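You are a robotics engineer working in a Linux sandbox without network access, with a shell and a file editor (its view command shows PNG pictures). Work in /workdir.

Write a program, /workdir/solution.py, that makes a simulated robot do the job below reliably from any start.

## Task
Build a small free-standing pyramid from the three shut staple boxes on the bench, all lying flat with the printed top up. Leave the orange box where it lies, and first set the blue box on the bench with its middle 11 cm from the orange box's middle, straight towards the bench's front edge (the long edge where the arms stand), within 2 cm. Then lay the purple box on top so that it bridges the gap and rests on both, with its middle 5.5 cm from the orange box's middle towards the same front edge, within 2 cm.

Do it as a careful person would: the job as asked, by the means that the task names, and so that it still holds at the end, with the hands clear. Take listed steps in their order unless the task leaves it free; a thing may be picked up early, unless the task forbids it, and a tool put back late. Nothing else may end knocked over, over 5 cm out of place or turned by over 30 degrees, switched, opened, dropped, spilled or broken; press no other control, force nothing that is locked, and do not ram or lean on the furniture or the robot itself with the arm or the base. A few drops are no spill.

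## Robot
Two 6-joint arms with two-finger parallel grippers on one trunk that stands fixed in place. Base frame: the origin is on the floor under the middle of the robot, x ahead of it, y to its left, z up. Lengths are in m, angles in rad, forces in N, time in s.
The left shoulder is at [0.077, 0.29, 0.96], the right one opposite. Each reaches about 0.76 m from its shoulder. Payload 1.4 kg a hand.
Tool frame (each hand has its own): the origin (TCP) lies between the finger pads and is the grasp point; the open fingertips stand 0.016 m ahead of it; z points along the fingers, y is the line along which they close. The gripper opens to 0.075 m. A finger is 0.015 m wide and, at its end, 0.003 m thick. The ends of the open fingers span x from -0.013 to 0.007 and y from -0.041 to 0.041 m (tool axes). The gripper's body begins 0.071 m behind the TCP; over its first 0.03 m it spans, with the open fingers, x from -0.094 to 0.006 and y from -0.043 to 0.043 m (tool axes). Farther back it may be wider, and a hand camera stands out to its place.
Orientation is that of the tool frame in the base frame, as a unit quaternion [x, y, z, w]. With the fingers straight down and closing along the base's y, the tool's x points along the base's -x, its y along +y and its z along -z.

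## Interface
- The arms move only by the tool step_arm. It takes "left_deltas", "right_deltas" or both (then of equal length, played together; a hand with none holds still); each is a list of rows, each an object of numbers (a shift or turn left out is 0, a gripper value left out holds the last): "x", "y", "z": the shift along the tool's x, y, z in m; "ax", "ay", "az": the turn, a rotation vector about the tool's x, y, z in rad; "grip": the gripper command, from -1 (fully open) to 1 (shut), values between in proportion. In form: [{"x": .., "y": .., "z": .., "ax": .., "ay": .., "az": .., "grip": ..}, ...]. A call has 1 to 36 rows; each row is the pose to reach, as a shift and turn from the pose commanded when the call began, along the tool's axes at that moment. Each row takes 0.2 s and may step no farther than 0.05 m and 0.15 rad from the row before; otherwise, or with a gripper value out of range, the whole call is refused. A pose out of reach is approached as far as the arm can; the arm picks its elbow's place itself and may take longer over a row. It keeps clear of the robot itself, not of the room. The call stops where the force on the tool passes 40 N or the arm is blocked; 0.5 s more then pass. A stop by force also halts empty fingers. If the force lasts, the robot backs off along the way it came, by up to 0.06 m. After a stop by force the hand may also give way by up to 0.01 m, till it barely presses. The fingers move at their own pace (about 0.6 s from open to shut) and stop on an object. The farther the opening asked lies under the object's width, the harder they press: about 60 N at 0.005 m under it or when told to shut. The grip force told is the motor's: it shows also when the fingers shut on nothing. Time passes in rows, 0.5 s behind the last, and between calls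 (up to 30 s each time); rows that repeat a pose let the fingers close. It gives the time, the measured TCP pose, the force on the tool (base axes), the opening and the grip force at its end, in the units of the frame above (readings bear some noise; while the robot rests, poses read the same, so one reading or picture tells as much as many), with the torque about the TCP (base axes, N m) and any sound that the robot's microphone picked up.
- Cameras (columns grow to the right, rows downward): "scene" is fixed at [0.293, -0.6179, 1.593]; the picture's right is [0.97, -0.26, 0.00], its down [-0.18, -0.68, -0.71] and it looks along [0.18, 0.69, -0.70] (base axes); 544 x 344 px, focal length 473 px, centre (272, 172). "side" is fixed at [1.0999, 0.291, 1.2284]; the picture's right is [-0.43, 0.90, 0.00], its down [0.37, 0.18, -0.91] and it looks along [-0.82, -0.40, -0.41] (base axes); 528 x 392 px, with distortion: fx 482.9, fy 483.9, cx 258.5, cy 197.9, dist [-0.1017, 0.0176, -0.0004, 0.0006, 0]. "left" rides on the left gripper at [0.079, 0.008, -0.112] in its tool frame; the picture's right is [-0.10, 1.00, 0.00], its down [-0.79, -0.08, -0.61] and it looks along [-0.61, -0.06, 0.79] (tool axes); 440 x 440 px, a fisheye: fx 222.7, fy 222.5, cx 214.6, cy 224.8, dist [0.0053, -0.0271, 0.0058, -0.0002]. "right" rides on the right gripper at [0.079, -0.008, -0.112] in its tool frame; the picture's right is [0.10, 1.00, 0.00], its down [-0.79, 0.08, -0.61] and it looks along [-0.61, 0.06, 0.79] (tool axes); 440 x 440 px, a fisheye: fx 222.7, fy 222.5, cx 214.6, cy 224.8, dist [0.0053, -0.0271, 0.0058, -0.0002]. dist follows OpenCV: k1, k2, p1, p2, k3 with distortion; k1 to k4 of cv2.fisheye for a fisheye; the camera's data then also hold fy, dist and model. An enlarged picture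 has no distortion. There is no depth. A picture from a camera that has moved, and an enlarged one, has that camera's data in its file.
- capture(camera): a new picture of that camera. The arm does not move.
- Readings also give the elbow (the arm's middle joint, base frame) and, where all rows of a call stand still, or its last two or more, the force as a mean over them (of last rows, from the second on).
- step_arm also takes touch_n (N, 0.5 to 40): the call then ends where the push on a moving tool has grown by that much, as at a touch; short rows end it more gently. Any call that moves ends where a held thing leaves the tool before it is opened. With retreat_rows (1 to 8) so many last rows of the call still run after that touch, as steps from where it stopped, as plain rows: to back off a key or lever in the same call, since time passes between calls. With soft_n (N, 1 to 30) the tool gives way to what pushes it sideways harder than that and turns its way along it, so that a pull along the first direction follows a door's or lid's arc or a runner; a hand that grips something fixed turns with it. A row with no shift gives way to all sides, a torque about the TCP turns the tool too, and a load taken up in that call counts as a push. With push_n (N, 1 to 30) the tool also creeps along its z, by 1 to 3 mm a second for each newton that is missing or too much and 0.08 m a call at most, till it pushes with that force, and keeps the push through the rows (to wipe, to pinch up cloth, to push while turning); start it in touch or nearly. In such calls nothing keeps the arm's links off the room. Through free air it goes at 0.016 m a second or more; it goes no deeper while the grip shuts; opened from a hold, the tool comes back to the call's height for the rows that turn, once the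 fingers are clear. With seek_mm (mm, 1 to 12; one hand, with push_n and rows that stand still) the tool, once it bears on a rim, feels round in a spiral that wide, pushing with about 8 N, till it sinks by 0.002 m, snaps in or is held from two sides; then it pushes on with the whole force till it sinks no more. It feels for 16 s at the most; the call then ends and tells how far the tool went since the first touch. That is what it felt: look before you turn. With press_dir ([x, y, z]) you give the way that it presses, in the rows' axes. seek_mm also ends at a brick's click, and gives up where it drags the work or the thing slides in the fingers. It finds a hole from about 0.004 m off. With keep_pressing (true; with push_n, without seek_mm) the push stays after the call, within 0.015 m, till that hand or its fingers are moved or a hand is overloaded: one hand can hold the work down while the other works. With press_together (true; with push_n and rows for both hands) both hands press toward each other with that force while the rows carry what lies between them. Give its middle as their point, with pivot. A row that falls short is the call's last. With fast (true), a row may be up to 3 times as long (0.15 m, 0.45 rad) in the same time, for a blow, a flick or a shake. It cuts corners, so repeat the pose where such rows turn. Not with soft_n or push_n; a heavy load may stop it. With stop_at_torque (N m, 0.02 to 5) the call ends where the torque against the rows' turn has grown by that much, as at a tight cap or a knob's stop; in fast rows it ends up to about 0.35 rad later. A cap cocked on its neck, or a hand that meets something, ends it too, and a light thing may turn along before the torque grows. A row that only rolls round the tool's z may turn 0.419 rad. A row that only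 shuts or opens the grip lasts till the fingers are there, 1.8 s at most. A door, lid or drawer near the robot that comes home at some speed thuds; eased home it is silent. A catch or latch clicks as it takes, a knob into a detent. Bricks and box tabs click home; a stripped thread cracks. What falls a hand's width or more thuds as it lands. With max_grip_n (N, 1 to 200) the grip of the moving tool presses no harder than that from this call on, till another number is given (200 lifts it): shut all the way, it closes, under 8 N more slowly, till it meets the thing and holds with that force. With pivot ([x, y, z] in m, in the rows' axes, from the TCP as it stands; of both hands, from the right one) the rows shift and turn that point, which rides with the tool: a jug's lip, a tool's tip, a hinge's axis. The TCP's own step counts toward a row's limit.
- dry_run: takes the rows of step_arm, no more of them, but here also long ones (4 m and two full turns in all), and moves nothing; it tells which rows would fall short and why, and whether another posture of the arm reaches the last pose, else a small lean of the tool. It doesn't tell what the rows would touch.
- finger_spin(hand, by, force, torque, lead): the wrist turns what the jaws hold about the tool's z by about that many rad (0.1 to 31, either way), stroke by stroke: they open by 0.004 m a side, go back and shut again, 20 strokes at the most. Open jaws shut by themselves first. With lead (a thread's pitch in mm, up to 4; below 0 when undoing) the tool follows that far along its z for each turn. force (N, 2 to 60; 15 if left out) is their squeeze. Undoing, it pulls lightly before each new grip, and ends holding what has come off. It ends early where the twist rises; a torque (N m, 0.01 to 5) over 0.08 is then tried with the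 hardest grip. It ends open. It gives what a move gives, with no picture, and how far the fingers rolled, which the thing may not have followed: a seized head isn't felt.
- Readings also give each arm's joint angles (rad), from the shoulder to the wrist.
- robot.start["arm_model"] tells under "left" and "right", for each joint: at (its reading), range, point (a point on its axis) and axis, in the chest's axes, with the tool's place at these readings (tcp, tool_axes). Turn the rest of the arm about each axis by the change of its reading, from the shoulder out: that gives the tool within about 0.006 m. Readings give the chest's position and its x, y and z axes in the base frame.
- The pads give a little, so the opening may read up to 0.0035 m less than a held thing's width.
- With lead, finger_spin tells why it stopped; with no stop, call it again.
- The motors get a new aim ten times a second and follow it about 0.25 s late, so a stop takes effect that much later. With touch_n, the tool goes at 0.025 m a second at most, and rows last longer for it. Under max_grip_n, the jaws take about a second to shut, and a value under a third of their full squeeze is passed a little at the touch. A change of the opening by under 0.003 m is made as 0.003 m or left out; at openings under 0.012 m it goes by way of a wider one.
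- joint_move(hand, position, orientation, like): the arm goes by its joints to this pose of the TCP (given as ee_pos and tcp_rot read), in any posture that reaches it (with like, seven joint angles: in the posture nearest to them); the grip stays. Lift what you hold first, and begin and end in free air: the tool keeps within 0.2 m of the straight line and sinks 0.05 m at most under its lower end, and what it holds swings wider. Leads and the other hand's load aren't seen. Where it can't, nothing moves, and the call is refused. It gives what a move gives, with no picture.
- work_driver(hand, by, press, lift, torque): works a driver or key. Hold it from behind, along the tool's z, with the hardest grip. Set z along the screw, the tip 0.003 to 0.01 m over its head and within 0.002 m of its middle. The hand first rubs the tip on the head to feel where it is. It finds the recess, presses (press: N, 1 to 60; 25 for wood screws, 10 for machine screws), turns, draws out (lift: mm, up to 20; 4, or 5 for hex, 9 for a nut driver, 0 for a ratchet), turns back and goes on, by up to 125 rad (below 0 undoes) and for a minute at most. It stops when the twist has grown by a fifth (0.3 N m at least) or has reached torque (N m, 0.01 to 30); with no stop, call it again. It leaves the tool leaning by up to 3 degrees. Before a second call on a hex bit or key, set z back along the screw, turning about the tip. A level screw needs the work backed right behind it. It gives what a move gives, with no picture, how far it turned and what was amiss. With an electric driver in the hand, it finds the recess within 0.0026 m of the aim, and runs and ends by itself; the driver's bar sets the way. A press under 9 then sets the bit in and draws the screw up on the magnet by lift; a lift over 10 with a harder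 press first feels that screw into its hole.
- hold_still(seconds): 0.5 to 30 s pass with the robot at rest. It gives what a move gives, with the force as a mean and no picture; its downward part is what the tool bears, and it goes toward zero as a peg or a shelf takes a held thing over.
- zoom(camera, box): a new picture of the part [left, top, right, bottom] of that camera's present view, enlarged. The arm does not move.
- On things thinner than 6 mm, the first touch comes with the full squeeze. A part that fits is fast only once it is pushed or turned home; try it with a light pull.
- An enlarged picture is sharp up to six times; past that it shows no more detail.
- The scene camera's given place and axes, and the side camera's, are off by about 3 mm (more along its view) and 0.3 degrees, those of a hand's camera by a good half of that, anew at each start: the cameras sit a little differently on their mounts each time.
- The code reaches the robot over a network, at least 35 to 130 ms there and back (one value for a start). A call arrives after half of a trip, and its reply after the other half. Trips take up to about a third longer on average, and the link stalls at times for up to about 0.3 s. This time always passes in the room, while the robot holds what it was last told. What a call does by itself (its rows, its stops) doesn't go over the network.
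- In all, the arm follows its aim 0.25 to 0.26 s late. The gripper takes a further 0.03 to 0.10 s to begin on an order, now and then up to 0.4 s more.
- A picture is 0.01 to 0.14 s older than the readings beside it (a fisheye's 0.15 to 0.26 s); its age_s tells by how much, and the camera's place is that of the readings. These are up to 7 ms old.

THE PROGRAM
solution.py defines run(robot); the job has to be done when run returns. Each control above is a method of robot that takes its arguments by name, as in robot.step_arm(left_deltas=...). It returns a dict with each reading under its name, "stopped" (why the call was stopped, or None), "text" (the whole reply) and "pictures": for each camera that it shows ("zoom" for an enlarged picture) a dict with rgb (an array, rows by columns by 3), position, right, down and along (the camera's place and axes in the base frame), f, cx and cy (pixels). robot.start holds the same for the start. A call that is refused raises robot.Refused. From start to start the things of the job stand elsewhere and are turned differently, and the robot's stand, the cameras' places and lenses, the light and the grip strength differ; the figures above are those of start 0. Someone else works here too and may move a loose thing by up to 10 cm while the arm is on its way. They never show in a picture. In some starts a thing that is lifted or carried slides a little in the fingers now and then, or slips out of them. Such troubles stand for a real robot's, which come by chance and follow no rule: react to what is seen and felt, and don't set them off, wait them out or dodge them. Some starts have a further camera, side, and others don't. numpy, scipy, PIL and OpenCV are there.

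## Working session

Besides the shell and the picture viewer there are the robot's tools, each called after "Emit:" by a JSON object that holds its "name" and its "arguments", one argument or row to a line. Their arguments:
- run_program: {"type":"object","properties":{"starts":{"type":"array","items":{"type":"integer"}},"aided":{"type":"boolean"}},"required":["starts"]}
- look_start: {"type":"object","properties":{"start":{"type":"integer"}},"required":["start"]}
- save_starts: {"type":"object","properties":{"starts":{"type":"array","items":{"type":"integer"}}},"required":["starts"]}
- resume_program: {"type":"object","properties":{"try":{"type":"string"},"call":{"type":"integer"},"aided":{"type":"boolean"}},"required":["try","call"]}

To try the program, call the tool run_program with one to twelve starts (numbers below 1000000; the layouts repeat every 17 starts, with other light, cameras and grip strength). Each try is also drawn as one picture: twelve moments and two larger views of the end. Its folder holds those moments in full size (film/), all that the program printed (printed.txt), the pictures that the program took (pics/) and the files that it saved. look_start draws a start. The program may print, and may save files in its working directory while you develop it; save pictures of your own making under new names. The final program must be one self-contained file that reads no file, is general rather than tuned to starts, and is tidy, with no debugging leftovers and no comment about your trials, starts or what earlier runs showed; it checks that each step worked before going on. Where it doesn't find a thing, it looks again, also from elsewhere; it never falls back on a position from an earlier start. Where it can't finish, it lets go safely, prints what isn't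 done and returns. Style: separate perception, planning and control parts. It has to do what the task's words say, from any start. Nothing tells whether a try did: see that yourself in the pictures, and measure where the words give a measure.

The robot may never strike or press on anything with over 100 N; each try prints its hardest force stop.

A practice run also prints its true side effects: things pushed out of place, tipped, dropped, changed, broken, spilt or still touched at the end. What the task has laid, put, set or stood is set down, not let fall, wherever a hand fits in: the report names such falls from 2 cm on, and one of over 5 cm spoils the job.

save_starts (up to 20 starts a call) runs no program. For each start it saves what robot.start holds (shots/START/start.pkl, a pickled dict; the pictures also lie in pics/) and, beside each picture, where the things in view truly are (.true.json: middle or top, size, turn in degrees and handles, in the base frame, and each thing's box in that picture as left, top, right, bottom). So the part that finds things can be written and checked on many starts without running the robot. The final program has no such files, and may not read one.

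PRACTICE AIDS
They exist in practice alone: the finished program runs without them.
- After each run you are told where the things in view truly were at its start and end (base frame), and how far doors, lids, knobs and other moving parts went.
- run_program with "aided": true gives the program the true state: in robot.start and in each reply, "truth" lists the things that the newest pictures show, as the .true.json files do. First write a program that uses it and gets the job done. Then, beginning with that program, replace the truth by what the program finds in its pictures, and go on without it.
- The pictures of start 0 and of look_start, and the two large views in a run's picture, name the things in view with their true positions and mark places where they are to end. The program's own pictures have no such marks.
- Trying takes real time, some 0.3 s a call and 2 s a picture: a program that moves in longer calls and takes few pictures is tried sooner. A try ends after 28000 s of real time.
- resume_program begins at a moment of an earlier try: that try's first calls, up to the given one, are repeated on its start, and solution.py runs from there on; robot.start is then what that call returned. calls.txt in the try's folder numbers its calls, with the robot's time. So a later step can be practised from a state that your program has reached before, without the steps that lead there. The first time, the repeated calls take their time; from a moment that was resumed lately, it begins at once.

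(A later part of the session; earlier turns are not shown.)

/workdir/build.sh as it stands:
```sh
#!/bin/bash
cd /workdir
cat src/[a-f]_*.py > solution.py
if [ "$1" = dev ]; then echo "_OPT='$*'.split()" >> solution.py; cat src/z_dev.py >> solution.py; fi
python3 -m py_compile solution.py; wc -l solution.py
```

Emit:
{"name": "run_program", "arguments": {
  "starts": [59,60,63,72,73,74]
}}

```text
start 59: the program ran to its end; ended at 240 s after 244 calls; force stops 0; side effects: none; picture: runs/023_start59/film.png
truly, at the start (base frame, m): stock staple box middle [0.414, 0.052, 0.795], turned -90.0 degrees; main bench top [0.76, -0.41, 0.78], turned -90.0 degrees; stock staple box middle [0.404, 0.512, 0.795], turned -90.0 degrees; stock staple box flap middle [0.356, 0.512, 0.798], turned to -0.0 degrees (shut 0.0, open 90.0); stock staple box flap middle [0.474, 0.32, 0.798], turned to -0.0 degrees (shut 0.0, open 90.0); stock staple box middle [0.522, 0.32, 0.795], turned -90.0 degrees; staple strip middle [0.629, -0.402, 0.783], turned 172.0 degrees; staple strip middle [0.635, -0.414, 0.788], turned -155.0 degrees; staple strip middle [0.646, -0.425, 0.789], turned -153.0 degrees; magazine cover middle [0.645, 0.557, 0.813], slid to 0.0 (shut 0.0, open 0.095); staple strip middle [0.663, -0.355, 0.783], turned 143.0 degrees; staple strip middle [0.646, -0.459, 0.783], turned -174.0 degrees; staple strip middle [0.66, -0.435, 0.783], turned 177.0 degrees; staple strip middle [0.658, -0.473, 0.787], turned -135.0 degrees; staple strip middle [0.673, -0.413, 0.783], turned 172.0 degrees; seat wadding middle [0.279, -0.729, 0.841], its own corners [[0.355, -0.58, 0.852], [0.181, -0.85, 0.854], [0.181, -0.907, 0.829], [0.392, -0.561, 0.829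]], 86% lying open
truly, at the end (base frame, m): stock staple box middle [0.411, 0.322, 0.795], turned -90.0 degrees; main bench top [0.76, -0.41, 0.78], turned -90.0 degrees; stock staple box middle [0.466, 0.318, 0.825], turned -91.0 degrees; stock staple box flap middle [0.418, 0.319, 0.828], turned to -0.0 degrees (shut 0.0, open 90.0); stock staple box flap middle [0.474, 0.32, 0.798], turned to -0.0 degrees (shut 0.0, open 90.0); stock staple box middle [0.522, 0.32, 0.795], turned -90.0 degrees; stock staple box flap middle [0.363, 0.321, 0.798], turned to -0.0 degrees (shut 0.0, open 90.0); stapler trigger middle [0.679, 0.516, 0.803], turned to -0.0 degrees (shut 0.0, open 17.0); magazine cover middle [0.645, 0.557, 0.813], slid to 0.0 (shut 0.0, open 0.095); air stapler middle [0.696, 0.565, 0.803], turned 88.0 degrees; orange stapler catch middle [0.671, 0.633, 0.816], slid to -0.0 (shut 0.0, open 0.01)
truly, parts that move: stock staple box flap turns from 0 (shut) to 90 (open) degrees: -0 at the start, -0 to -0 on the way, -0 at the end; stock staple box flap turns from 0 (shut) to 90 (open) degrees: -0 at the start, -0 to -0 on the way, -0 at the end; magazine cover slides from 0 (shut) to 95 (open) mm: 0 at the start, 0 to 0 on the way, 0 at the end; stock staple box flap turns from 0 (shut) to 90 (open) degrees: -0 at the start, -0 to -0 on the way, -0 at the end; stapler trigger turns from 0 (shut) to 17 (open) degrees: -0 at the start, -0 to -0 on the way, -0 at the end; orange stapler catch slides from 0 (shut) to 10 (open) mm: -0 at the start, -0 to -0 on the way, -0 at the end; stock staple box flap turns from 0 (shut) to 90 (open) degrees: -0 at the start, -0 to -0 on the way, -0 at the end; stock staple box flap turns from 0 (shut) to 90 (open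) degrees: -0 at the start, -0 to -0 on the way, -0 at the end
SCRAMBLE blue [361 100 799] -43 True
SCRAMBLE purple [381 333 799] -49 True
Done: the blue box lies in front of the orange one, and the purple box bridges both.

start 60: the program ran to its end; ended at 252 s after 232 calls; force stops 0; side effects: none; picture: runs/023_start60/film.png
truly, at the start (base frame, m): stock staple box middle [0.37, -0.212, 0.795], turned -90.0 degrees; main bench top [0.76, -0.46, 0.78], turned -90.0 degrees; stock staple box middle [0.332, 0.292, 0.795], turned -90.0 degrees; stock staple box flap middle [0.284, 0.292, 0.798], turned to -0.0 degrees (shut 0.0, open 90.0); stock staple box flap middle [0.322, -0.212, 0.798], turned to -0.0 degrees (shut 0.0, open 90.0); stock staple box flap middle [0.496, 0.11, 0.798], turned to -0.0 degrees (shut 0.0, open 90.0); stock staple box middle [0.544, 0.11, 0.795], turned -90.0 degrees; magazine cover middle [0.645, 0.507, 0.813], slid to 0.0 (shut 0.0, open 0.095); stapler trigger middle [0.679, 0.466, 0.803], turned to -0.0 degrees (shut 0.0, open 17.0)
truly, at the end (base frame, m): stock staple box middle [0.435, 0.111, 0.795], turned -89.0 degrees; main bench top [0.76, -0.46, 0.78], turned -90.0 degrees; stock staple box middle [0.491, 0.109, 0.825], turned -90.0 degrees; stock staple box flap middle [0.443, 0.109, 0.828], turned to -0.0 degrees (shut 0.0, open 90.0); stock staple box flap middle [0.496, 0.11, 0.798], turned to -0.0 degrees (shut 0.0, open 90.0); stock staple box flap middle [0.387, 0.11, 0.798], turned to -0.0 degrees (shut 0.0, open 90.0); stock staple box middle [0.544, 0.11, 0.795], turned -90.0 degrees; stapler trigger middle [0.679, 0.466, 0.803], turned to -0.0 degrees (shut 0.0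, open 17.0); staple strip middle [0.663, -0.405, 0.783], turned 143.0 degrees
truly, parts that move: stock staple box flap turns from 0 (shut) to 90 (open) degrees: -0 at the start, -0 to -0 on the way, -0 at the end; stock staple box flap turns from 0 (shut) to 90 (open) degrees: -0 at the start, -0 to -0 on the way, -0 at the end; stock staple box flap turns from 0 (shut) to 90 (open) degrees: -0 at the start, -0 to -0 on the way, -0 at the end; magazine cover slides from 0 (shut) to 95 (open) mm: 0 at the start, 0 to 0 on the way, 0 at the end; stapler trigger turns from 0 (shut) to 17 (open) degrees: -0 at the start, -0 to -0 on the way, -0 at the end; stock staple box flap turns from 0 (shut) to 90 (open) degrees: -0 at the start, -0 to -0 on the way, -0 at the end; stock staple box flap turns from 0 (shut) to 90 (open) degrees: -0 at the start, -0 to -0 on the way, -0 at the end; stock staple box flap turns from 0 (shut) to 90 (open) degrees: -0 at the start, -0 to -0 on the way, -0 at the end
SCRAMBLE blue [438 -208 799] 46 True
SCRAMBLE purple [412 147 799] -6 True
Done: the blue box lies in front of the orange one, and the purple box bridges both.

start 63: the program ran to its end; ended at 188 s after 193 calls; force stops 0; side effects: none; picture: runs/023_start63/film.png
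truly, at the start (base frame, m): stock staple box middle [0.358, -0.188, 0.795], turned -90.0 degrees; main bench top [0.76, -0.46, 0.78], turned -90.0 degrees; stock staple box middle [0.32, 0.08, 0.795], turned -90.0 degrees; stock staple box flap middle [0.31, -0.188, 0.798], turned to -0.0 degrees (shut 0.0, open 90.0); stock staple box flap middle [0.272, 0.08, 0.798], turned to -0.0 degrees (shut 0.0, open 90.0); stock staple box flap middle [0.546, 0.006, 0.798], turned to -0.0 degrees (shut 0.0, open 90.0); stock staple box middle [0.594, 0.006, 0.795], turned -90.0 degrees; staple strip middle [0.629, -0.452, 0.783], turned 172.0 degrees; staple strip middle [0.663, -0.405, 0.783], turned 143.0 degrees; staple strip middle [0.635, -0.464, 0.788], turned -155.0 degrees; staple strip middle [0.646, -0.475, 0.789], turned -153.0 degrees
truly, at the end (base frame, m): stock staple box middle [0.485, 0.005, 0.795], turned -90.0 degrees; main bench top [0.76, -0.46, 0.78], turned -90.0 degrees; stock staple box middle [0.541, 0.007, 0.825], turned -90.0 degrees; stock staple box flap middle [0.493, 0.007, 0.828], turned to -0.0 degrees (shut 0.0, open 90.0); stock staple box flap middle [0.437, 0.005, 0.798], turned to -0.0 degrees (shut 0.0, open 90.0); stock staple box flap middle [0.546, 0.006, 0.798], turned to -0.0 degrees (shut 0.0, open 90.0); stock staple box middle [0.594, 0.006, 0.795], turned -90.0 degrees; staple strip middle [0.663, -0.405, 0.783], turned 143.0 degrees; staple strip middle [0.629, -0.452, 0.783], turned 172.0 degrees; staple strip middle [0.635, -0.464, 0.788], turned -155.0 degrees; staple strip middle [0.646, -0.475, 0.789], turned -153.0 degrees; staple strip middle [0.673, -0.463, 0.783], turned 172.0 degrees; staple strip middle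 [0.66, -0.485, 0.783], turned 177.0 degrees; staple strip middle [0.646, -0.509, 0.783], turned -174.0 degrees; staple strip middle [0.658, -0.523, 0.787], turned -135.0 degrees
truly, parts that move: stock staple box flap turns from 0 (shut) to 90 (open) degrees: -0 at the start, -0 to -0 on the way, -0 at the end; stock staple box flap turns from 0 (shut) to 90 (open) degrees: -0 at the start, -0 to -0 on the way, -0 at the end; stock staple box flap turns from 0 (shut) to 90 (open) degrees: -0 at the start, -0 to -0 on the way, -0 at the end; stock staple box flap turns from 0 (shut) to 90 (open) degrees: -0 at the start, -0 to -0 on the way, -0 at the end; stock staple box flap turns from 0 (shut) to 90 (open) degrees: -0 at the start, -0 to -0 on the way, -0 at the end; stock staple box flap turns from 0 (shut) to 90 (open) degrees: -0 at the start, -0 to -0 on the way, -0 at the end; stock staple box flap turns from 0 (shut) to 90 (open) degrees: -0 at the start, -0 to -0 on the way, -0 at the end; stock staple box flap turns from 0 (shut) to 90 (open) degrees: -0 at the start, -0 to -0 on the way, -0 at the end
SCRAMBLE blue [360 -103 799] -49 True
SCRAMBLE purple [355 54 799] -29 True
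Done: the blue box lies in front of the orange one, and the purple box bridges both.

start 72: the program ran to its end; ended at 242 s after 228 calls; force stops 0; side effects: none; picture: runs/023_start72/film.png
truly, at the start (base frame, m): stock staple box middle [0.367, -0.278, 0.795], turned -90.0 degrees; main bench top [0.81, -0.51, 0.78], turned -90.0 degrees; stock staple box middle [0.408, 0.036, 0.795], turned -90.0 degrees; stock staple box flap middle [0.319, -0.278, 0.798], turned to -0.0 degrees (shut 0.0, open 90.0); stock staple box flap middle [0.36, 0.036, 0.798], turned to -0.0 degrees (shut 0.0, open 90.0); stock staple box flap middle [0.514, -0.143, 0.798], turned to -0.0 degrees (shut 0.0, open 90.0); stock staple box middle [0.562, -0.143, 0.795], turned -90.0 degrees
truly, at the end (base frame, m): stock staple box middle [0.451, -0.144, 0.795], turned -89.0 degrees; main bench top [0.81, -0.51, 0.78], turned -90.0 degrees; stock staple box middle [0.508, -0.144, 0.825], turned -88.0 degrees; stock staple box flap middle [0.46, -0.145, 0.828], turned to -0.0 degrees (shut 0.0, open 90.0); stock staple box flap middle [0.514, -0.143, 0.798], turned to -0.0 degrees (shut 0.0, open 90.0); stock staple box middle [0.562, -0.143, 0.795], turned -90.0 degrees; stock staple box flap middle [0.402, -0.145, 0.798], turned to -0.0 degrees (shut 0.0, open 90.0); staple strip middle [0.713, -0.455, 0.783], turned 143.0 degrees; staple strip middle [0.679, -0.502, 0.783], turned 172.0 degrees; staple strip middle [0.685, -0.514, 0.788], turned -155.0 degrees
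truly, parts that move: stock staple box flap turns from 0 (shut) to 90 (open) degrees: -0 at the start, -0 to -0 on the way, -0 at the end; stock staple box flap turns from 0 (shut) to 90 (open) degrees: -0 at the start, -0 to -0 on the way, -0 at the end; stock staple box flap turns from 0 (shut) to 90 (open) degrees: -0 at the start, -0 to -0 on the way, -0 at the end; stock staple box flap turns from 0 (shut) to 90 (open) degrees: -0 at the start, -0 to -0 on the way, -0 at the end; stock staple box flap turns from 0 (shut) to 90 (open) degrees: -0 at the start, -0 to -0 on the way, -0 at the end; stock staple box flap turns from 0 (shut) to 90 (open) degrees: -0 at the start, -0 to -0 on the way, -0 at the end; stock staple box flap turns from 0 (shut) to 90 (open) degrees: -0 at the start, -0 to -0 on the way, -0 at the end; stock staple box flap turns from 0 (shut) to 90 (open) degrees: -0 at the start, -0 to -0 on the way, -0 at the end
SCRAMBLE blue [355 -247 796] -6 True
SCRAMBLE purple [434 -164 796] -19 True
Done: the blue box lies in front of the orange one, and the purple box bridges both.

start 73: the program ran to its end; ended at 231 s after 232 calls; force stops 0; side effects: none; picture: runs/023_start73/film.png
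truly, at the start (base frame, m): stock staple box middle [0.323, -0.328, 0.795], turned -90.0 degrees; main bench top [0.71, -0.46, 0.78], turned -90.0 degrees; stock staple box middle [0.302, 0.198, 0.795], turned -90.0 degrees; stock staple box flap middle [0.254, 0.198, 0.798], turned to -0.0 degrees (shut 0.0, open 90.0); stock staple box flap middle [0.41, 0.034, 0.798], turned to -0.0 degrees (shut 0.0, open 90.0); stock staple box middle [0.458, 0.034, 0.795], turned -90.0 degrees; stock staple box flap middle [0.275, -0.328, 0.798], turned to -0.0 degrees (shut 0.0, open 90.0); seat wadding middle [0.229, -0.779, 0.841], its own corners [[0.305, -0.63, 0.852], [0.131, -0.9, 0.854], [0.131, -0.957, 0.829], [0.342, -0.611, 0.829]], 86% lying open; staple strip middle [0.579, -0.452, 0.783], turned 172.0 degrees; staple strip middle [0.585, -0.464, 0.788], turned -155.0 degrees; staple strip middle [0.596, -0.475, 0.789], turned -153.0 degrees; staple strip middle [0.596, -0.509, 0.783], turned -174.0 degrees; staple strip middle [0.608, -0.523, 0.787], turned -135.0 degrees; staple strip middle [0.613, -0.405, 0.783], turned 143.0 degrees; staple strip middle [0.623, -0.463, 0.783], turned 172.0 degrees
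truly, at the end (base frame, m): stock staple box middle [0.347, 0.034, 0.795], turned -89.0 degrees; main bench top [0.71, -0.46, 0.78], turned -90.0 degrees; stock staple box middle [0.403, 0.032, 0.825], turned -90.0 degrees; stock staple box flap middle [0.355, 0.031, 0.828], turned to -0.0 degrees (shut 0.0, open 90.0); stock staple box flap middle [0.41, 0.034, 0.798], turned to 0.0 degrees (shut 0.0, open 90.0); stock staple box middle [0.458, 0.034, 0.795], turned -90.0 degrees; stock staple box flap middle [0.299, 0.033, 0.798], turned to -0.0 degrees (shut 0.0, open 90.0); staple strip middle [0.613, -0.405, 0.783], turned 143.0 degrees; staple strip middle [0.579, -0.452, 0.783], turned 172.0 degrees; staple strip middle [0.585, -0.464, 0.788], turned -155.0 degrees; staple strip middle [0.596, -0.475, 0.789], turned -153.0 degrees; staple strip middle [0.623, -0.463, 0.783], turned 172.0 degrees; staple strip middle [0.61, -0.485, 0.783], turned 177.0 degrees; staple strip middle [0.596, -0.509, 0.783], turned -174.0 degrees; staple strip middle [0.608, -0.523, 0.787], turned -135.0 degrees
truly, parts that move: stock staple box flap turns from 0 (shut) to 90 (open) degrees: -0 at the start, -0 to -0 on the way, -0 at the end; stock staple box flap turns from 0 (shut) to 90 (open) degrees: -0 at the start, -0 to -0 on the way, 0 at the end; stock staple box flap turns from 0 (shut) to 90 (open) degrees: -0 at the start, -0 to -0 on the way, -0 at the end; stock staple box flap turns from 0 (shut) to 90 (open) degrees: -0 at the start, -0 to -0 on the way, -0 at the end; stock staple box flap turns from 0 (shut) to 90 (open) degrees: -0 at the start, -0 to -0 on the way, -0 at the end; stock staple box flap turns from 0 (shut) to 90 (open) degrees: -0 at the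 start, -0 to -0 on the way, -0 at the end; stock staple box flap turns from 0 (shut) to 90 (open) degrees: -0 at the start, -0 to -0 on the way, -0 at the end; stock staple box flap turns from 0 (shut) to 90 (open) degrees: -0 at the start, -0 to -0 on the way, -0 at the end
SCRAMBLE blue [389 -357 794] 28 True
SCRAMBLE purple [323 67 794] 9 True
Done: the blue box lies in front of the orange one, and the purple box bridges both.

start 74: the program ran to its end; ended at 154 s after 158 calls; force stops 0; side effects: none; picture: runs/023_start74/film.png
truly, at the start (base frame, m): stock staple box middle [0.299, -0.348, 0.795], turned -90.0 degrees; stock staple box middle [0.302, 0.068, 0.795], turned -90.0 degrees; stock staple box flap middle [0.251, -0.348, 0.798], turned to -0.0 degrees (shut 0.0, open 90.0); stock staple box flap middle [0.254, 0.068, 0.798], turned to -0.0 degrees (shut 0.0, open 90.0); stock staple box flap middle [0.458, -0.148, 0.798], turned to -0.0 degrees (shut 0.0, open 90.0); stock staple box middle [0.506, -0.148, 0.795], turned -90.0 degrees; staple strip middle [0.579, -0.452, 0.783], turned 172.0 degrees; staple strip middle [0.585, -0.463, 0.788], turned -155.0 degrees; staple strip middle [0.613, -0.405, 0.783], turned 143.0 degrees; staple strip middle [0.596, -0.475, 0.789], turned -153.0 degrees; staple strip middle [0.596, -0.508, 0.783], turned -174.0 degrees; staple strip middle [0.608, -0.523, 0.787], turned -135.0 degrees
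truly, at the end (base frame, m): stock staple box middle [0.393, -0.146, 0.795], turned -90.0 degrees; main bench top [0.71, -0.46, 0.78], turned -90.0 degrees; stock staple box middle [0.453, -0.151, 0.825], turned -89.0 degrees; stock staple box flap middle [0.405, -0.151, 0.828], turned to -0.0 degrees (shut 0.0, open 90.0); stock staple box flap middle [0.458, -0.148, 0.798], turned to -0.0 degrees (shut 0.0, open 90.0); stock staple box middle [0.506, -0.148, 0.795], turned -90.0 degrees; stock staple box flap middle [0.345, -0.146, 0.798], turned to -0.0 degrees (shut 0.0, open 90.0); staple strip middle [0.613, -0.405, 0.783], turned 143.0 degrees; magazine cover middle [0.595, 0.507, 0.813], slid to 0.0 (shut 0.0, open 0.095); staple strip middle [0.579, -0.452, 0.783], turned 172.0 degrees; stapler trigger middle [0.629, 0.466, 0.803], turned to -0.0 degrees (shut 0.0, open 17.0); staple strip middle [0.585, -0.463, 0.788], turned -155.0 degrees; staple strip middle [0.596, -0.475, 0.789], turned -153.0 degrees; air stapler middle [0.646, 0.515, 0.803], turned 88.0 degrees; staple strip middle [0.623, -0.463, 0.783], turned 172.0 degrees; staple strip middle [0.61, -0.485, 0.783], turned 177.0 degrees
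truly, parts that move: stock staple box flap turns from 0 (shut) to 90 (open) degrees: -0 at the start, -0 to -0 on the way, -0 at the end; stock staple box flap turns from 0 (shut) to 90 (open) degrees: -0 at the start, -0 to -0 on the way, -0 at the end; stock staple box flap turns from 0 (shut) to 90 (open) degrees: -0 at the start, -0 to -0 on the way, -0 at the end; magazine cover slides from 0 (shut) to 95 (open) mm: 0 at the start, 0 to 0 on the way, 0 at the end; stapler trigger turns from 0 (shut) to 17 (open) degrees: -0 at the start, -0 to -0 on the way, -0 at the end; orange stapler catch slides from 0 (shut) to 10 (open) mm: -0 at the start, -0 to -0 on the way, -0 at the end; stock staple box flap turns from 0 (shut) to 90 (open) degrees: -0 at the start, -0 to -0 on the way, -0 at the end; stock staple box flap turns from 0 (shut) to 90 (open) degrees: -0 at the start, -0 to -0 on the way, -0 at the end
SCRAMBLE blue [236 -372 796] -36 False
SCRAMBLE purple [399 -150 796] 27 False
Done: the blue box lies in front of the orange one, and the purple box bridges both.
```

```bash
cd /workdir; grep -h "SURVEY\|TRANSFER" runs/023_start74/log.txt | cut -c1-150; grep -c LOOK runs/023_start74/log.txt; awk '/TRANSFER \(.purple/{f=1} f' runs/023_start74/log.txt | grep -v "^      \(blue\|orange\|E\)" | cut -c1-165 | sed -n 22,62p; ./build.sh dev drop noside
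```

```text
SURVEY missing set() z 0.7815 front [-1000.0 -0.7 0.0] t 0.0 cpu 6
SURVEY missing set() z 0.7815 front [-1000.0 -0.7 0.0] t 0.0 cpu 11
SURVEY missing set() z 0.7815 front [-1000.0 -2.0 0.0] t 17.7 cpu 15
TRANSFER ('blue', 'right', 'lean 0', '[0.0 0.0 7.0]', np.False_, False)
SURVEY missing set() z 0.7815 front [-1000.0 -2.0 0.0] t 95.8 cpu 32
TRANSFER ('purple', 'right', 'lean 0', '[0.0 0.0 7.0]', np.False_, False)
SURVEY missing set() z 0.7815 front [-1000.0 -2.0 0.0] t 153.4 cpu 45
31
      purple [309.7 67.9 796.5][0.0 0.0 0.2] lv 0 in r tool [-0.1 1.1 7.1] lean 0.4
  shut 0.063 7.8 [-1.1, -1.1, 0.3]
  t118.7 r move->[309 68 820] err [-2.5 -5.2 -12.4][-1.3 1.0 -0.1] F[1.4, 1.6, -2.5] el 1.26 op 0.063 gf 7.4  
  t120.2 r move->[309 68 820] err [0.3 -1.5 0.8][-0.1 0.1 -0.1] F[1.1, 1.1, -2.0] el 1.24 op 0.063 gf 7.8  
  t122.8 r move->[383 -41 820] err [4.1 6.0 -4.1][0.0 -0.5 -0.0] F[1.9, 1.0, -0.5] el 1.38 op 0.063 gf 8.1  
  LOOK ri:p(0.81,0.72,1.0) ri:b(0.95,0.87,0.8) sc:o(0.96,0.87,1.0) sc:b(0.94,0.87,0.8) le:p(0.95,0.89,0.3) le:o(0.98,0.90,0.4) ri:p(0.00,0.00,0.0)
      purple [384.9 -33.5 809.1][0.5 -1.5 -0.3] lv None in r tool [-2.7 -0.1 7.4] lean -1.2
  t126.5 r move->[398 -58 822] err [0.5 0.5 2.3][0.6 -0.6 0.3] F[-3.9, -1.9, -0.7] el 1.35 op 0.063 gf 7.4  
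  LOOK ri:p(0.80,0.70,1.0) ri:b(0.95,0.86,0.8) sc:o(0.96,0.87,1.0) sc:b(0.94,0.87,0.8) le:p(0.93,0.87,0.4) le:o(0.96,0.89,0.3) ri:p(0.00,0.00,0.0)
      purple [398.9 -56.2 817.9][0.7 -0.1 0.4] lv None in r tool [-2.4 -0.2 7.5] lean -0.5
  t129.7 r move->[396 -57 846] err [-2.2 -3.6 -9.5][-0.8 1.1 0.0] F[0.4, 0.6, -2.2] el 1.32 op 0.063 gf 7.7  
  t130.9 r move->[396 -57 846] err [2.0 -0.2 3.1][0.3 -0.5 -0.1] F[2.6, 1.8, -1.4] el 1.31 op 0.063 gf 7.5  
  t133.1 r move->[454 -149 846] err [3.2 3.4 2.9][0.6 -0.8 0.0] F[-10.5, -2.8, -1.2] el 1.21 op 0.063 gf 7.6  
  LOOK ri:b(0.93,0.83,0.6) sc:o(0.94,0.85,0.7) le:p(0.91,0.84,0.4) le:b(0.86,0.84,0.6) le:o(0.90,0.86,0.6) ri:p(0.00,0.00,0.0)
      purple [456.3 -139.7 848.6][1.7 0.7 -0.9] lv None in r tool [-2.2 -0.0 6.3] lean 1.4
  t136.3 r move->[455 -150 841] err [1.2 3.9 0.8][0.8 -0.4 -0.1] F[0.5, 1.8, 2.0] el 1.25 op 0.063 gf 7.3  
  LOOK ri:b(0.93,0.83,0.6) sc:o(0.92,0.84,0.7) le:p(0.91,0.86,0.4) le:b(0.87,0.85,0.6) le:o(0.92,0.87,0.5) ri:p(0.00,0.00,0.0)
      purple [456.8 -143.9 835.8][0.9 0.1 -0.1] lv None in r tool [-1.1 0.0 7.8] lean 2.4
  t139.0 r move->[456 -149 842] err [0.5 0.6 -1.3][-0.2 -0.1 0.1] F[1.6, 1.4, 1.4] el 1.25 op 0.063 gf 7.3  
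  LOOK ri:b(0.93,0.83,0.6) sc:o(0.91,0.84,0.7) le:p(0.91,0.85,0.4) le:b(0.88,0.87,0.6) le:o(0.93,0.87,0.5) ri:p(0.00,0.00,0.0)
      purple [457.1 -148.4 833.0][-0.3 0.0 0.2] lv None in r tool [-0.9 0.1 8.5] lean 2.8
  t141.7 r move->[456 -149 833] err [1.3 0.2 2.5][-0.2 -0.3 0.1] F[1.1, 0.2, 2.6] el 1.27 op 0.063 gf 7.7 touch 
  t142.7 r move->[456 -149 832] err [1.5 0.3 3.3][0.3 -0.2 -0.2] F[1.8, 1.7, 3.6] el 1.27 op 0.063 gf 7.6 touch 
  t143.7 r move->[459 -148 838] err [-1.7 -0.5 -3.2][-0.3 0.3 0.2] F[-2.3, 0.7, 3.0] el 1.27 op 0.063 gf 7.6  
  crept, left 0.9
  LOOK ri:b(0.93,0.83,0.6) sc:o(0.94,0.86,0.6) le:p(0.90,0.87,0.4) le:b(0.92,0.87,0.6) le:o(0.95,0.88,0.4) ri:p(0.00,0.00,0.0)
      purple [457.5 -146.2 826.5][0.0 0.2 0.3] lv 1 in r tool [-0.1 0.1 9.0] lean 3.4
  open 0.075 [-1.3, -0.3, 1.4]
  t148.1 r move->[457 -146 845] err [-3.3 -2.4 -6.4][-0.3 1.3 -0.2] F[-3.0, 0.1, -1.3] el 1.26 op 0.075 gf 0.1 touch 
  t149.3 r move->[457 -146 849] err [-0.9 -1.3 -5.2][-0.1 0.7 0.1] F[0.2, 0.6, -1.3] el 1.25 op 0.075 gf 0.1 touch 
  t150.6 r move->[457 -146 855] err [0.5 -0.8 1.2][-0.1 0.2 0.1] F[-0.6, 0.1, -1.7] el 1.22 op 0.075 gf 0.0 touch 
  t151.8 r move->[457 -146 865] err [1.7 -0.9 1.7][0.1 -0.7 -0.1] F[6.1, 2.9, -1.2] el 1.22 op 0.075 gf 0.0 touch 
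  crept, left -2.7
  t153.4 r move->[453 -145 964] err [1.1 -5.3 9.4][0.4 -1.4 -0.2] F[-10.4, -2.5, -3.2] el 0.86 op 0.075 gf 0.0  
  LOOK sc:p(0.92,0.82,1.0) sc:o(0.96,0.83,0.6) ri:p(0.92,0.83,1.0) ri:b(0.92,0.81,0.6) le:p(0.96,0.86,0.7) le:b(0.96,0.83,0.5) le:o(0.98,0.74,0.4)
      purple [459.9 -149.6 826.4][-0.0 0.0 0.6] lv 1
SURVEY missing set() z 0.7815 front [-1000.0 -2.0 0.0] t 153.4 cpu 45
Done: the blue box lies in front of the orange one, and the purple box bridges both.
1547 solution.py
```

Emit:
{"name": "run_program", "arguments": {
  "starts": [75,76,77,78]
}}

```text
start 75: the program ran to its end; ended at 200 s after 175 calls; force stops 0; side effects: none; picture: runs/024_start75/film.png
truly, at the start (base frame, m): stock staple box middle [0.398, -0.318, 0.795], turned -90.0 degrees; main bench top [0.76, -0.46, 0.78], turned -90.0 degrees; stock staple box middle [0.356, 0.161, 0.795], turned -90.0 degrees; stock staple box flap middle [0.308, 0.161, 0.798], turned to -0.0 degrees (shut 0.0, open 90.0); stock staple box flap middle [0.35, -0.318, 0.798], turned to -0.0 degrees (shut 0.0, open 90.0); stock staple box flap middle [0.488, -0.074, 0.798], turned to -0.0 degrees (shut 0.0, open 90.0); seat wadding middle [0.279, -0.779, 0.841], its own corners [[0.355, -0.63, 0.852], [0.181, -0.9, 0.854], [0.181, -0.957, 0.829], [0.392, -0.611, 0.829]], 86% lying open; stock staple box middle [0.536, -0.074, 0.795], turned -90.0 degrees
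truly, at the end (base frame, m): stock staple box middle [0.423, -0.072, 0.795], turned -91.0 degrees; main bench top [0.76, -0.46, 0.78], turned -90.0 degrees; stock staple box middle [0.481, -0.075, 0.825], turned -89.0 degrees; stock staple box flap middle [0.433, -0.076, 0.828], turned to -0.0 degrees (shut 0.0, open 90.0); stock staple box flap middle [0.488, -0.074, 0.798], turned to -0.0 degrees (shut 0.0, open 90.0); stock staple box flap middle [0.375, -0.072, 0.798], turned to -0.0 degrees (shut 0.0, open 90.0); stock staple box middle [0.536, -0.074, 0.795], turned -90.0 degrees; staple strip middle [0.663, -0.405, 0.783], turned 143.0 degrees; magazine cover middle [0.645, 0.507, 0.813], slid to 0.0 (shut 0.0, open 0.095)
truly, parts that move: stock staple box flap turns from 0 (shut) to 90 (open) degrees: -0 at the start, -0 to -0 on the way, -0 at the end; stock staple box flap turns from 0 (shut) to 90 (open) degrees: -0 at the start, -0 to -0 on the way, -0 at the end; stock staple box flap turns from 0 (shut) to 90 (open) degrees: -0 at the start, -0 to -0 on the way, -0 at the end; stock staple box flap turns from 0 (shut) to 90 (open) degrees: -0 at the start, -0 to -0 on the way, -0 at the end; stock staple box flap turns from 0 (shut) to 90 (open) degrees: -0 at the start, -0 to -0 on the way, -0 at the end; stock staple box flap turns from 0 (shut) to 90 (open) degrees: -0 at the start, -0 to -0 on the way, -0 at the end; stock staple box flap turns from 0 (shut) to 90 (open) degrees: -0 at the start, -0 to -0 on the way, -0 at the end; stock staple box flap turns from 0 (shut) to 90 (open) degrees: -0 at the start, -0 to -0 on the way, -0 at the end
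INJECT drop blue [398 -77 829]
Trouble: the blue box has slid too far in the fingers
INJECT drop purple [431 25 848]
Trouble: the purple box slipped out of the fingers
Done: the blue box lies in front of the orange one, and the purple box bridges both.

start 76: the program ran to its end; ended at 139 s after 135 calls; force stops 0; side effects: none; picture: runs/024_start76/film.png
truly, at the start (base frame, m): stock staple box middle [0.414, 0.052, 0.795], turned -90.0 degrees; main bench top [0.76, -0.41, 0.78], turned -90.0 degrees; stock staple box middle [0.404, 0.512, 0.795], turned -90.0 degrees; stock staple box flap middle [0.474, 0.32, 0.798], turned to -0.0 degrees (shut 0.0, open 90.0); stock staple box flap middle [0.356, 0.512, 0.798], turned to -0.0 degrees (shut 0.0, open 90.0); stock staple box middle [0.522, 0.32, 0.795], turned -90.0 degrees; stock staple box flap middle [0.366, 0.052, 0.798], turned to -0.0 degrees (shut 0.0, open 90.0); staple strip middle [0.629, -0.402, 0.783], turned 172.0 degrees; staple strip middle [0.635, -0.414, 0.788], turned -155.0 degrees; staple strip middle [0.646, -0.425, 0.789], turned -153.0 degrees; staple strip middle [0.663, -0.355, 0.783], turned 143.0 degrees; staple strip middle [0.646, -0.459, 0.783], turned -174.0 degrees; staple strip middle [0.66, -0.435, 0.783], turned 177.0 degrees; staple strip middle [0.658, -0.473, 0.787], turned -135.0 degrees; staple strip middle [0.673, -0.413, 0.783], turned 172.0 degrees; seat wadding middle [0.279, -0.729, 0.841], its own corners [[0.355, -0.58, 0.852], [0.181, -0.85, 0.854], [0.181, -0.907, 0.829], [0.392, -0.561, 0.829]], 86% lying open
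truly, at the end (base frame, m): stock staple box middle [0.413, 0.321, 0.795], turned -90.0 degrees; main bench top [0.76, -0.41, 0.78], turned -90.0 degrees; stock staple box middle [0.467, 0.319, 0.825], turned -90.0 degrees; stock staple box flap middle [0.419, 0.319, 0.828], turned to -0.0 degrees (shut 0.0, open 90.0); stock staple box flap middle [0.474, 0.32, 0.798], turned to -0.0 degrees (shut 0.0, open 90.0); stock staple box middle [0.522, 0.32, 0.795], turned -90.0 degrees; stock staple box flap middle [0.365, 0.321, 0.798], turned to -0.0 degrees (shut 0.0, open 90.0); magazine cover middle [0.645, 0.557, 0.813], slid to 0.0 (shut 0.0, open 0.095); air stapler middle [0.696, 0.565, 0.803], turned 88.0 degrees; orange stapler catch middle [0.671, 0.633, 0.816], slid to -0.0 (shut 0.0, open 0.01)
truly, parts that move: stock staple box flap turns from 0 (shut) to 90 (open) degrees: -0 at the start, -0 to -0 on the way, -0 at the end; stock staple box flap turns from 0 (shut) to 90 (open) degrees: -0 at the start, -0 to -0 on the way, -0 at the end; stock staple box flap turns from 0 (shut) to 90 (open) degrees: -0 at the start, -0 to -0 on the way, -0 at the end; stock staple box flap turns from 0 (shut) to 90 (open) degrees: -0 at the start, -0 to -0 on the way, -0 at the end; stock staple box flap turns from 0 (shut) to 90 (open) degrees: -0 at the start, -0 to -0 on the way, -0 at the end; stock staple box flap turns from 0 (shut) to 90 (open) degrees: -0 at the start, -0 to -0 on the way, -0 at the end; stock staple box flap turns from 0 (shut) to 90 (open) degrees: -0 at the start, -0 to -0 on the way, -0 at the end; stock staple box flap turns from 0 (shut) to 90 (open) degrees: -0 at the start, -0 to -0 on the way, -0 at the end
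INJECT drop blue [420 48 818]
Trouble: the blue box has slid too far in the fingers
Done: the blue box lies in front of the orange one, and the purple box bridges both.

start 77: the program ran to its end; ended at 188 s after 170 calls; force stops 0; side effects: none; picture: runs/024_start77/film.png
truly, at the start (base frame, m): stock staple box middle [0.37, -0.212, 0.795], turned -90.0 degrees; main bench top [0.76, -0.46, 0.78], turned -90.0 degrees; stock staple box middle [0.332, 0.292, 0.795], turned -90.0 degrees; stock staple box flap middle [0.284, 0.292, 0.798], turned to -0.0 degrees (shut 0.0, open 90.0); stock staple box flap middle [0.322, -0.212, 0.798], turned to -0.0 degrees (shut 0.0, open 90.0); stock staple box flap middle [0.496, 0.11, 0.798], turned to -0.0 degrees (shut 0.0, open 90.0); stock staple box middle [0.544, 0.11, 0.795], turned -90.0 degrees
truly, at the end (base frame, m): stock staple box middle [0.436, 0.109, 0.795], turned -90.0 degrees; main bench top [0.76, -0.46, 0.78], turned -90.0 degrees; stock staple box middle [0.491, 0.108, 0.825], turned -91.0 degrees; stock staple box flap middle [0.443, 0.108, 0.828], turned to -0.0 degrees (shut 0.0, open 90.0); stock staple box flap middle [0.496, 0.11, 0.798], turned to 0.3 degrees (shut 0.0, open 90.0); stock staple box flap middle [0.387, 0.109, 0.798], turned to -0.0 degrees (shut 0.0, open 90.0); stock staple box middle [0.544, 0.11, 0.795], turned -90.0 degrees; stapler trigger middle [0.679, 0.466, 0.803], turned to -0.0 degrees (shut 0.0, open 17.0); staple strip middle [0.663, -0.405, 0.783], turned 143.0 degrees
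truly, parts that move: stock staple box flap turns from 0 (shut) to 90 (open) degrees: -0 at the start, -0 to -0 on the way, -0 at the end; stock staple box flap turns from 0 (shut) to 90 (open) degrees: -0 at the start, -0 to -0 on the way, -0 at the end; stock staple box flap turns from 0 (shut) to 90 (open) degrees: -0 at the start, -0 to 0.3 on the way, 0.3 at the end; magazine cover slides from 0 (shut) to 95 (open) mm: 0 at the start, 0 to 0 on the way, 0 at the end; stapler trigger turns from 0 (shut) to 17 (open) degrees: -0 at the start, -0 to -0 on the way, -0 at the end; orange stapler catch slides from 0 (shut) to 10 (open) mm: -0 at the start, -0 to -0 on the way, -0 at the end; stock staple box flap turns from 0 (shut) to 90 (open) degrees: -0 at the start, -0 to -0 on the way, -0 at the end; stock staple box flap turns from 0 (shut) to 90 (open) degrees: -0 at the start, -0 to -0 on the way, -0 at the end
INJECT drop blue [394 -43 820]
Trouble: the blue box has slid too far in the fingers
INJECT drop purple [494 113 860]
Trouble: the purple box slipped out of the fingers
Done: the blue box lies in front of the orange one, and the purple box bridges both.

start 78: the program ran to its end; ended at 184 s after 171 calls; force stops 0; side effects: none; picture: runs/024_start78/film.png
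truly, at the start (base frame, m): stock staple box middle [0.441, -0.21, 0.795], turned -90.0 degrees; main bench top [0.76, -0.46, 0.78], turned -90.0 degrees; stock staple box middle [0.416, 0.261, 0.795], turned -90.0 degrees; stock staple box flap middle [0.368, 0.261, 0.798], turned to -0.0 degrees (shut 0.0, open 90.0); stock staple box flap middle [0.393, -0.21, 0.798], turned to -0.0 degrees (shut 0.0, open 90.0); stock staple box flap middle [0.572, 0.074, 0.798], turned to -0.0 degrees (shut 0.0, open 90.0); seat wadding middle [0.279, -0.779, 0.841], its own corners [[0.355, -0.63, 0.852], [0.181, -0.9, 0.854], [0.181, -0.957, 0.829], [0.392, -0.611, 0.829]], 86% lying open; stock staple box middle [0.62, 0.074, 0.795], turned -90.0 degrees; staple strip middle [0.629, -0.452, 0.783], turned 172.0 degrees; staple strip middle [0.635, -0.464, 0.788], turned -155.0 degrees; staple strip middle [0.646, -0.475, 0.789], turned -153.0 degrees; staple strip middle [0.646, -0.509, 0.783], turned -174.0 degrees; staple strip middle [0.658, -0.523, 0.787], turned -135.0 degrees; staple strip middle [0.663, -0.405, 0.783], turned 143.0 degrees; staple strip middle [0.673, -0.463, 0.783], turned 172.0 degrees
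truly, at the end (base frame, m): stock staple box middle [0.513, 0.074, 0.795], turned -91.0 degrees; main bench top [0.76, -0.46, 0.78], turned -90.0 degrees; stock staple box middle [0.567, 0.072, 0.825], turned -90.0 degrees; stock staple box flap middle [0.519, 0.072, 0.828], turned to 0.0 degrees (shut 0.0, open 90.0); stock staple box flap middle [0.572, 0.074, 0.798], turned to -0.0 degrees (shut 0.0, open 90.0); stock staple box flap middle [0.465, 0.074, 0.798], turned to -0.0 degrees (shut 0.0, open 90.0); stock staple box middle [0.62, 0.074, 0.795], turned -90.0 degrees; stapler trigger middle [0.679, 0.466, 0.803], turned to -0.0 degrees (shut 0.0, open 17.0); staple strip middle [0.663, -0.405, 0.783], turned 143.0 degrees
truly, parts that move: stock staple box flap turns from 0 (shut) to 90 (open) degrees: -0 at the start, -0 to -0 on the way, -0 at the end; stock staple box flap turns from 0 (shut) to 90 (open) degrees: -0 at the start, -0 to -0 on the way, -0 at the end; stock staple box flap turns from 0 (shut) to 90 (open) degrees: -0 at the start, -0 to -0 on the way, -0 at the end; magazine cover slides from 0 (shut) to 95 (open) mm: 0 at the start, 0 to 0 on the way, 0 at the end; stapler trigger turns from 0 (shut) to 17 (open) degrees: -0 at the start, -0 to -0 on the way, -0 at the end; stock staple box flap turns from 0 (shut) to 90 (open) degrees: -0 at the start, -0 to -0 on the way, -0 at the end; stock staple box flap turns from 0 (shut) to 90 (open) degrees: -0 at the start, -0 to -0 on the way, -0 at the end; stock staple box flap turns from 0 (shut) to 90 (open) degrees: -0 at the start, -0 to -0 on the way, -0 at the end
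INJECT drop blue [469 -72 819]
Trouble: the blue box has slid too far in the fingers
INJECT drop purple [485 172 833]
Trouble: the purple box slipped out of the fingers
Done: the blue box lies in front of the orange one, and the purple box bridges both.
```

```bash
cd /workdir; ./build.sh; grep -n -i "open(\|pickle\|truth\|import \|print(\|trial\|debug\|start [0-9]" solution.py; awk 'length>120' solution.py | wc -l; grep -n "^# [A-Z]" solution.py; tail -c 200 solution.py; md5sum solution.py; cp solution.py final_candidate.txt
```

```text
1440 solution.py
8:from collections import Counter
9:from contextlib import suppress
10:from dataclasses import dataclass
11:from itertools import product
13:import cv2
14:import numpy as np
15:from scipy.optimize import least_squares
16:from scipy.spatial.transform import Rotation
844:def footprint(pose, margin=0.0):
851:    return cv2.intersectConvexConvex(footprint(pose, margin) * 1000, footprint(other) * 1000)[0] * 1e-6
1200:    def open(self):
1374:                arm.open()
1394:            arm.open()
1398:            arm.open()
1429:                print(f"Trouble: {mishap}")
1438:        print(f"Not done: the {name} box is not seen to lie in its place.")
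1440:        print("Done: the blue box lies in front of the orange one, and the purple box bridges both.")
0
32:# Geometry
96:# Perception: one picture
530:# Perception: all cameras together
768:# Planning
777:# Clearances of a carried box: over the bench, over a box, over other things and over its place.
780:# Balls (middle in the tool frame, radius) round the open fingers and the hand's camera.
783:# The hand's camera keeps ahead of or above this point (x, z from the chest), clear of the plate the arms stand on.
1088:# Control
1209:# The job
       print(f"Not done: the {name} box is not seen to lie in its place.")
    if not unfinished:
        print("Done: the blue box lies in front of the orange one, and the purple box bridges both.")
4d54f62f695253eb24b263fbb7dc9c9f  solution.py
```

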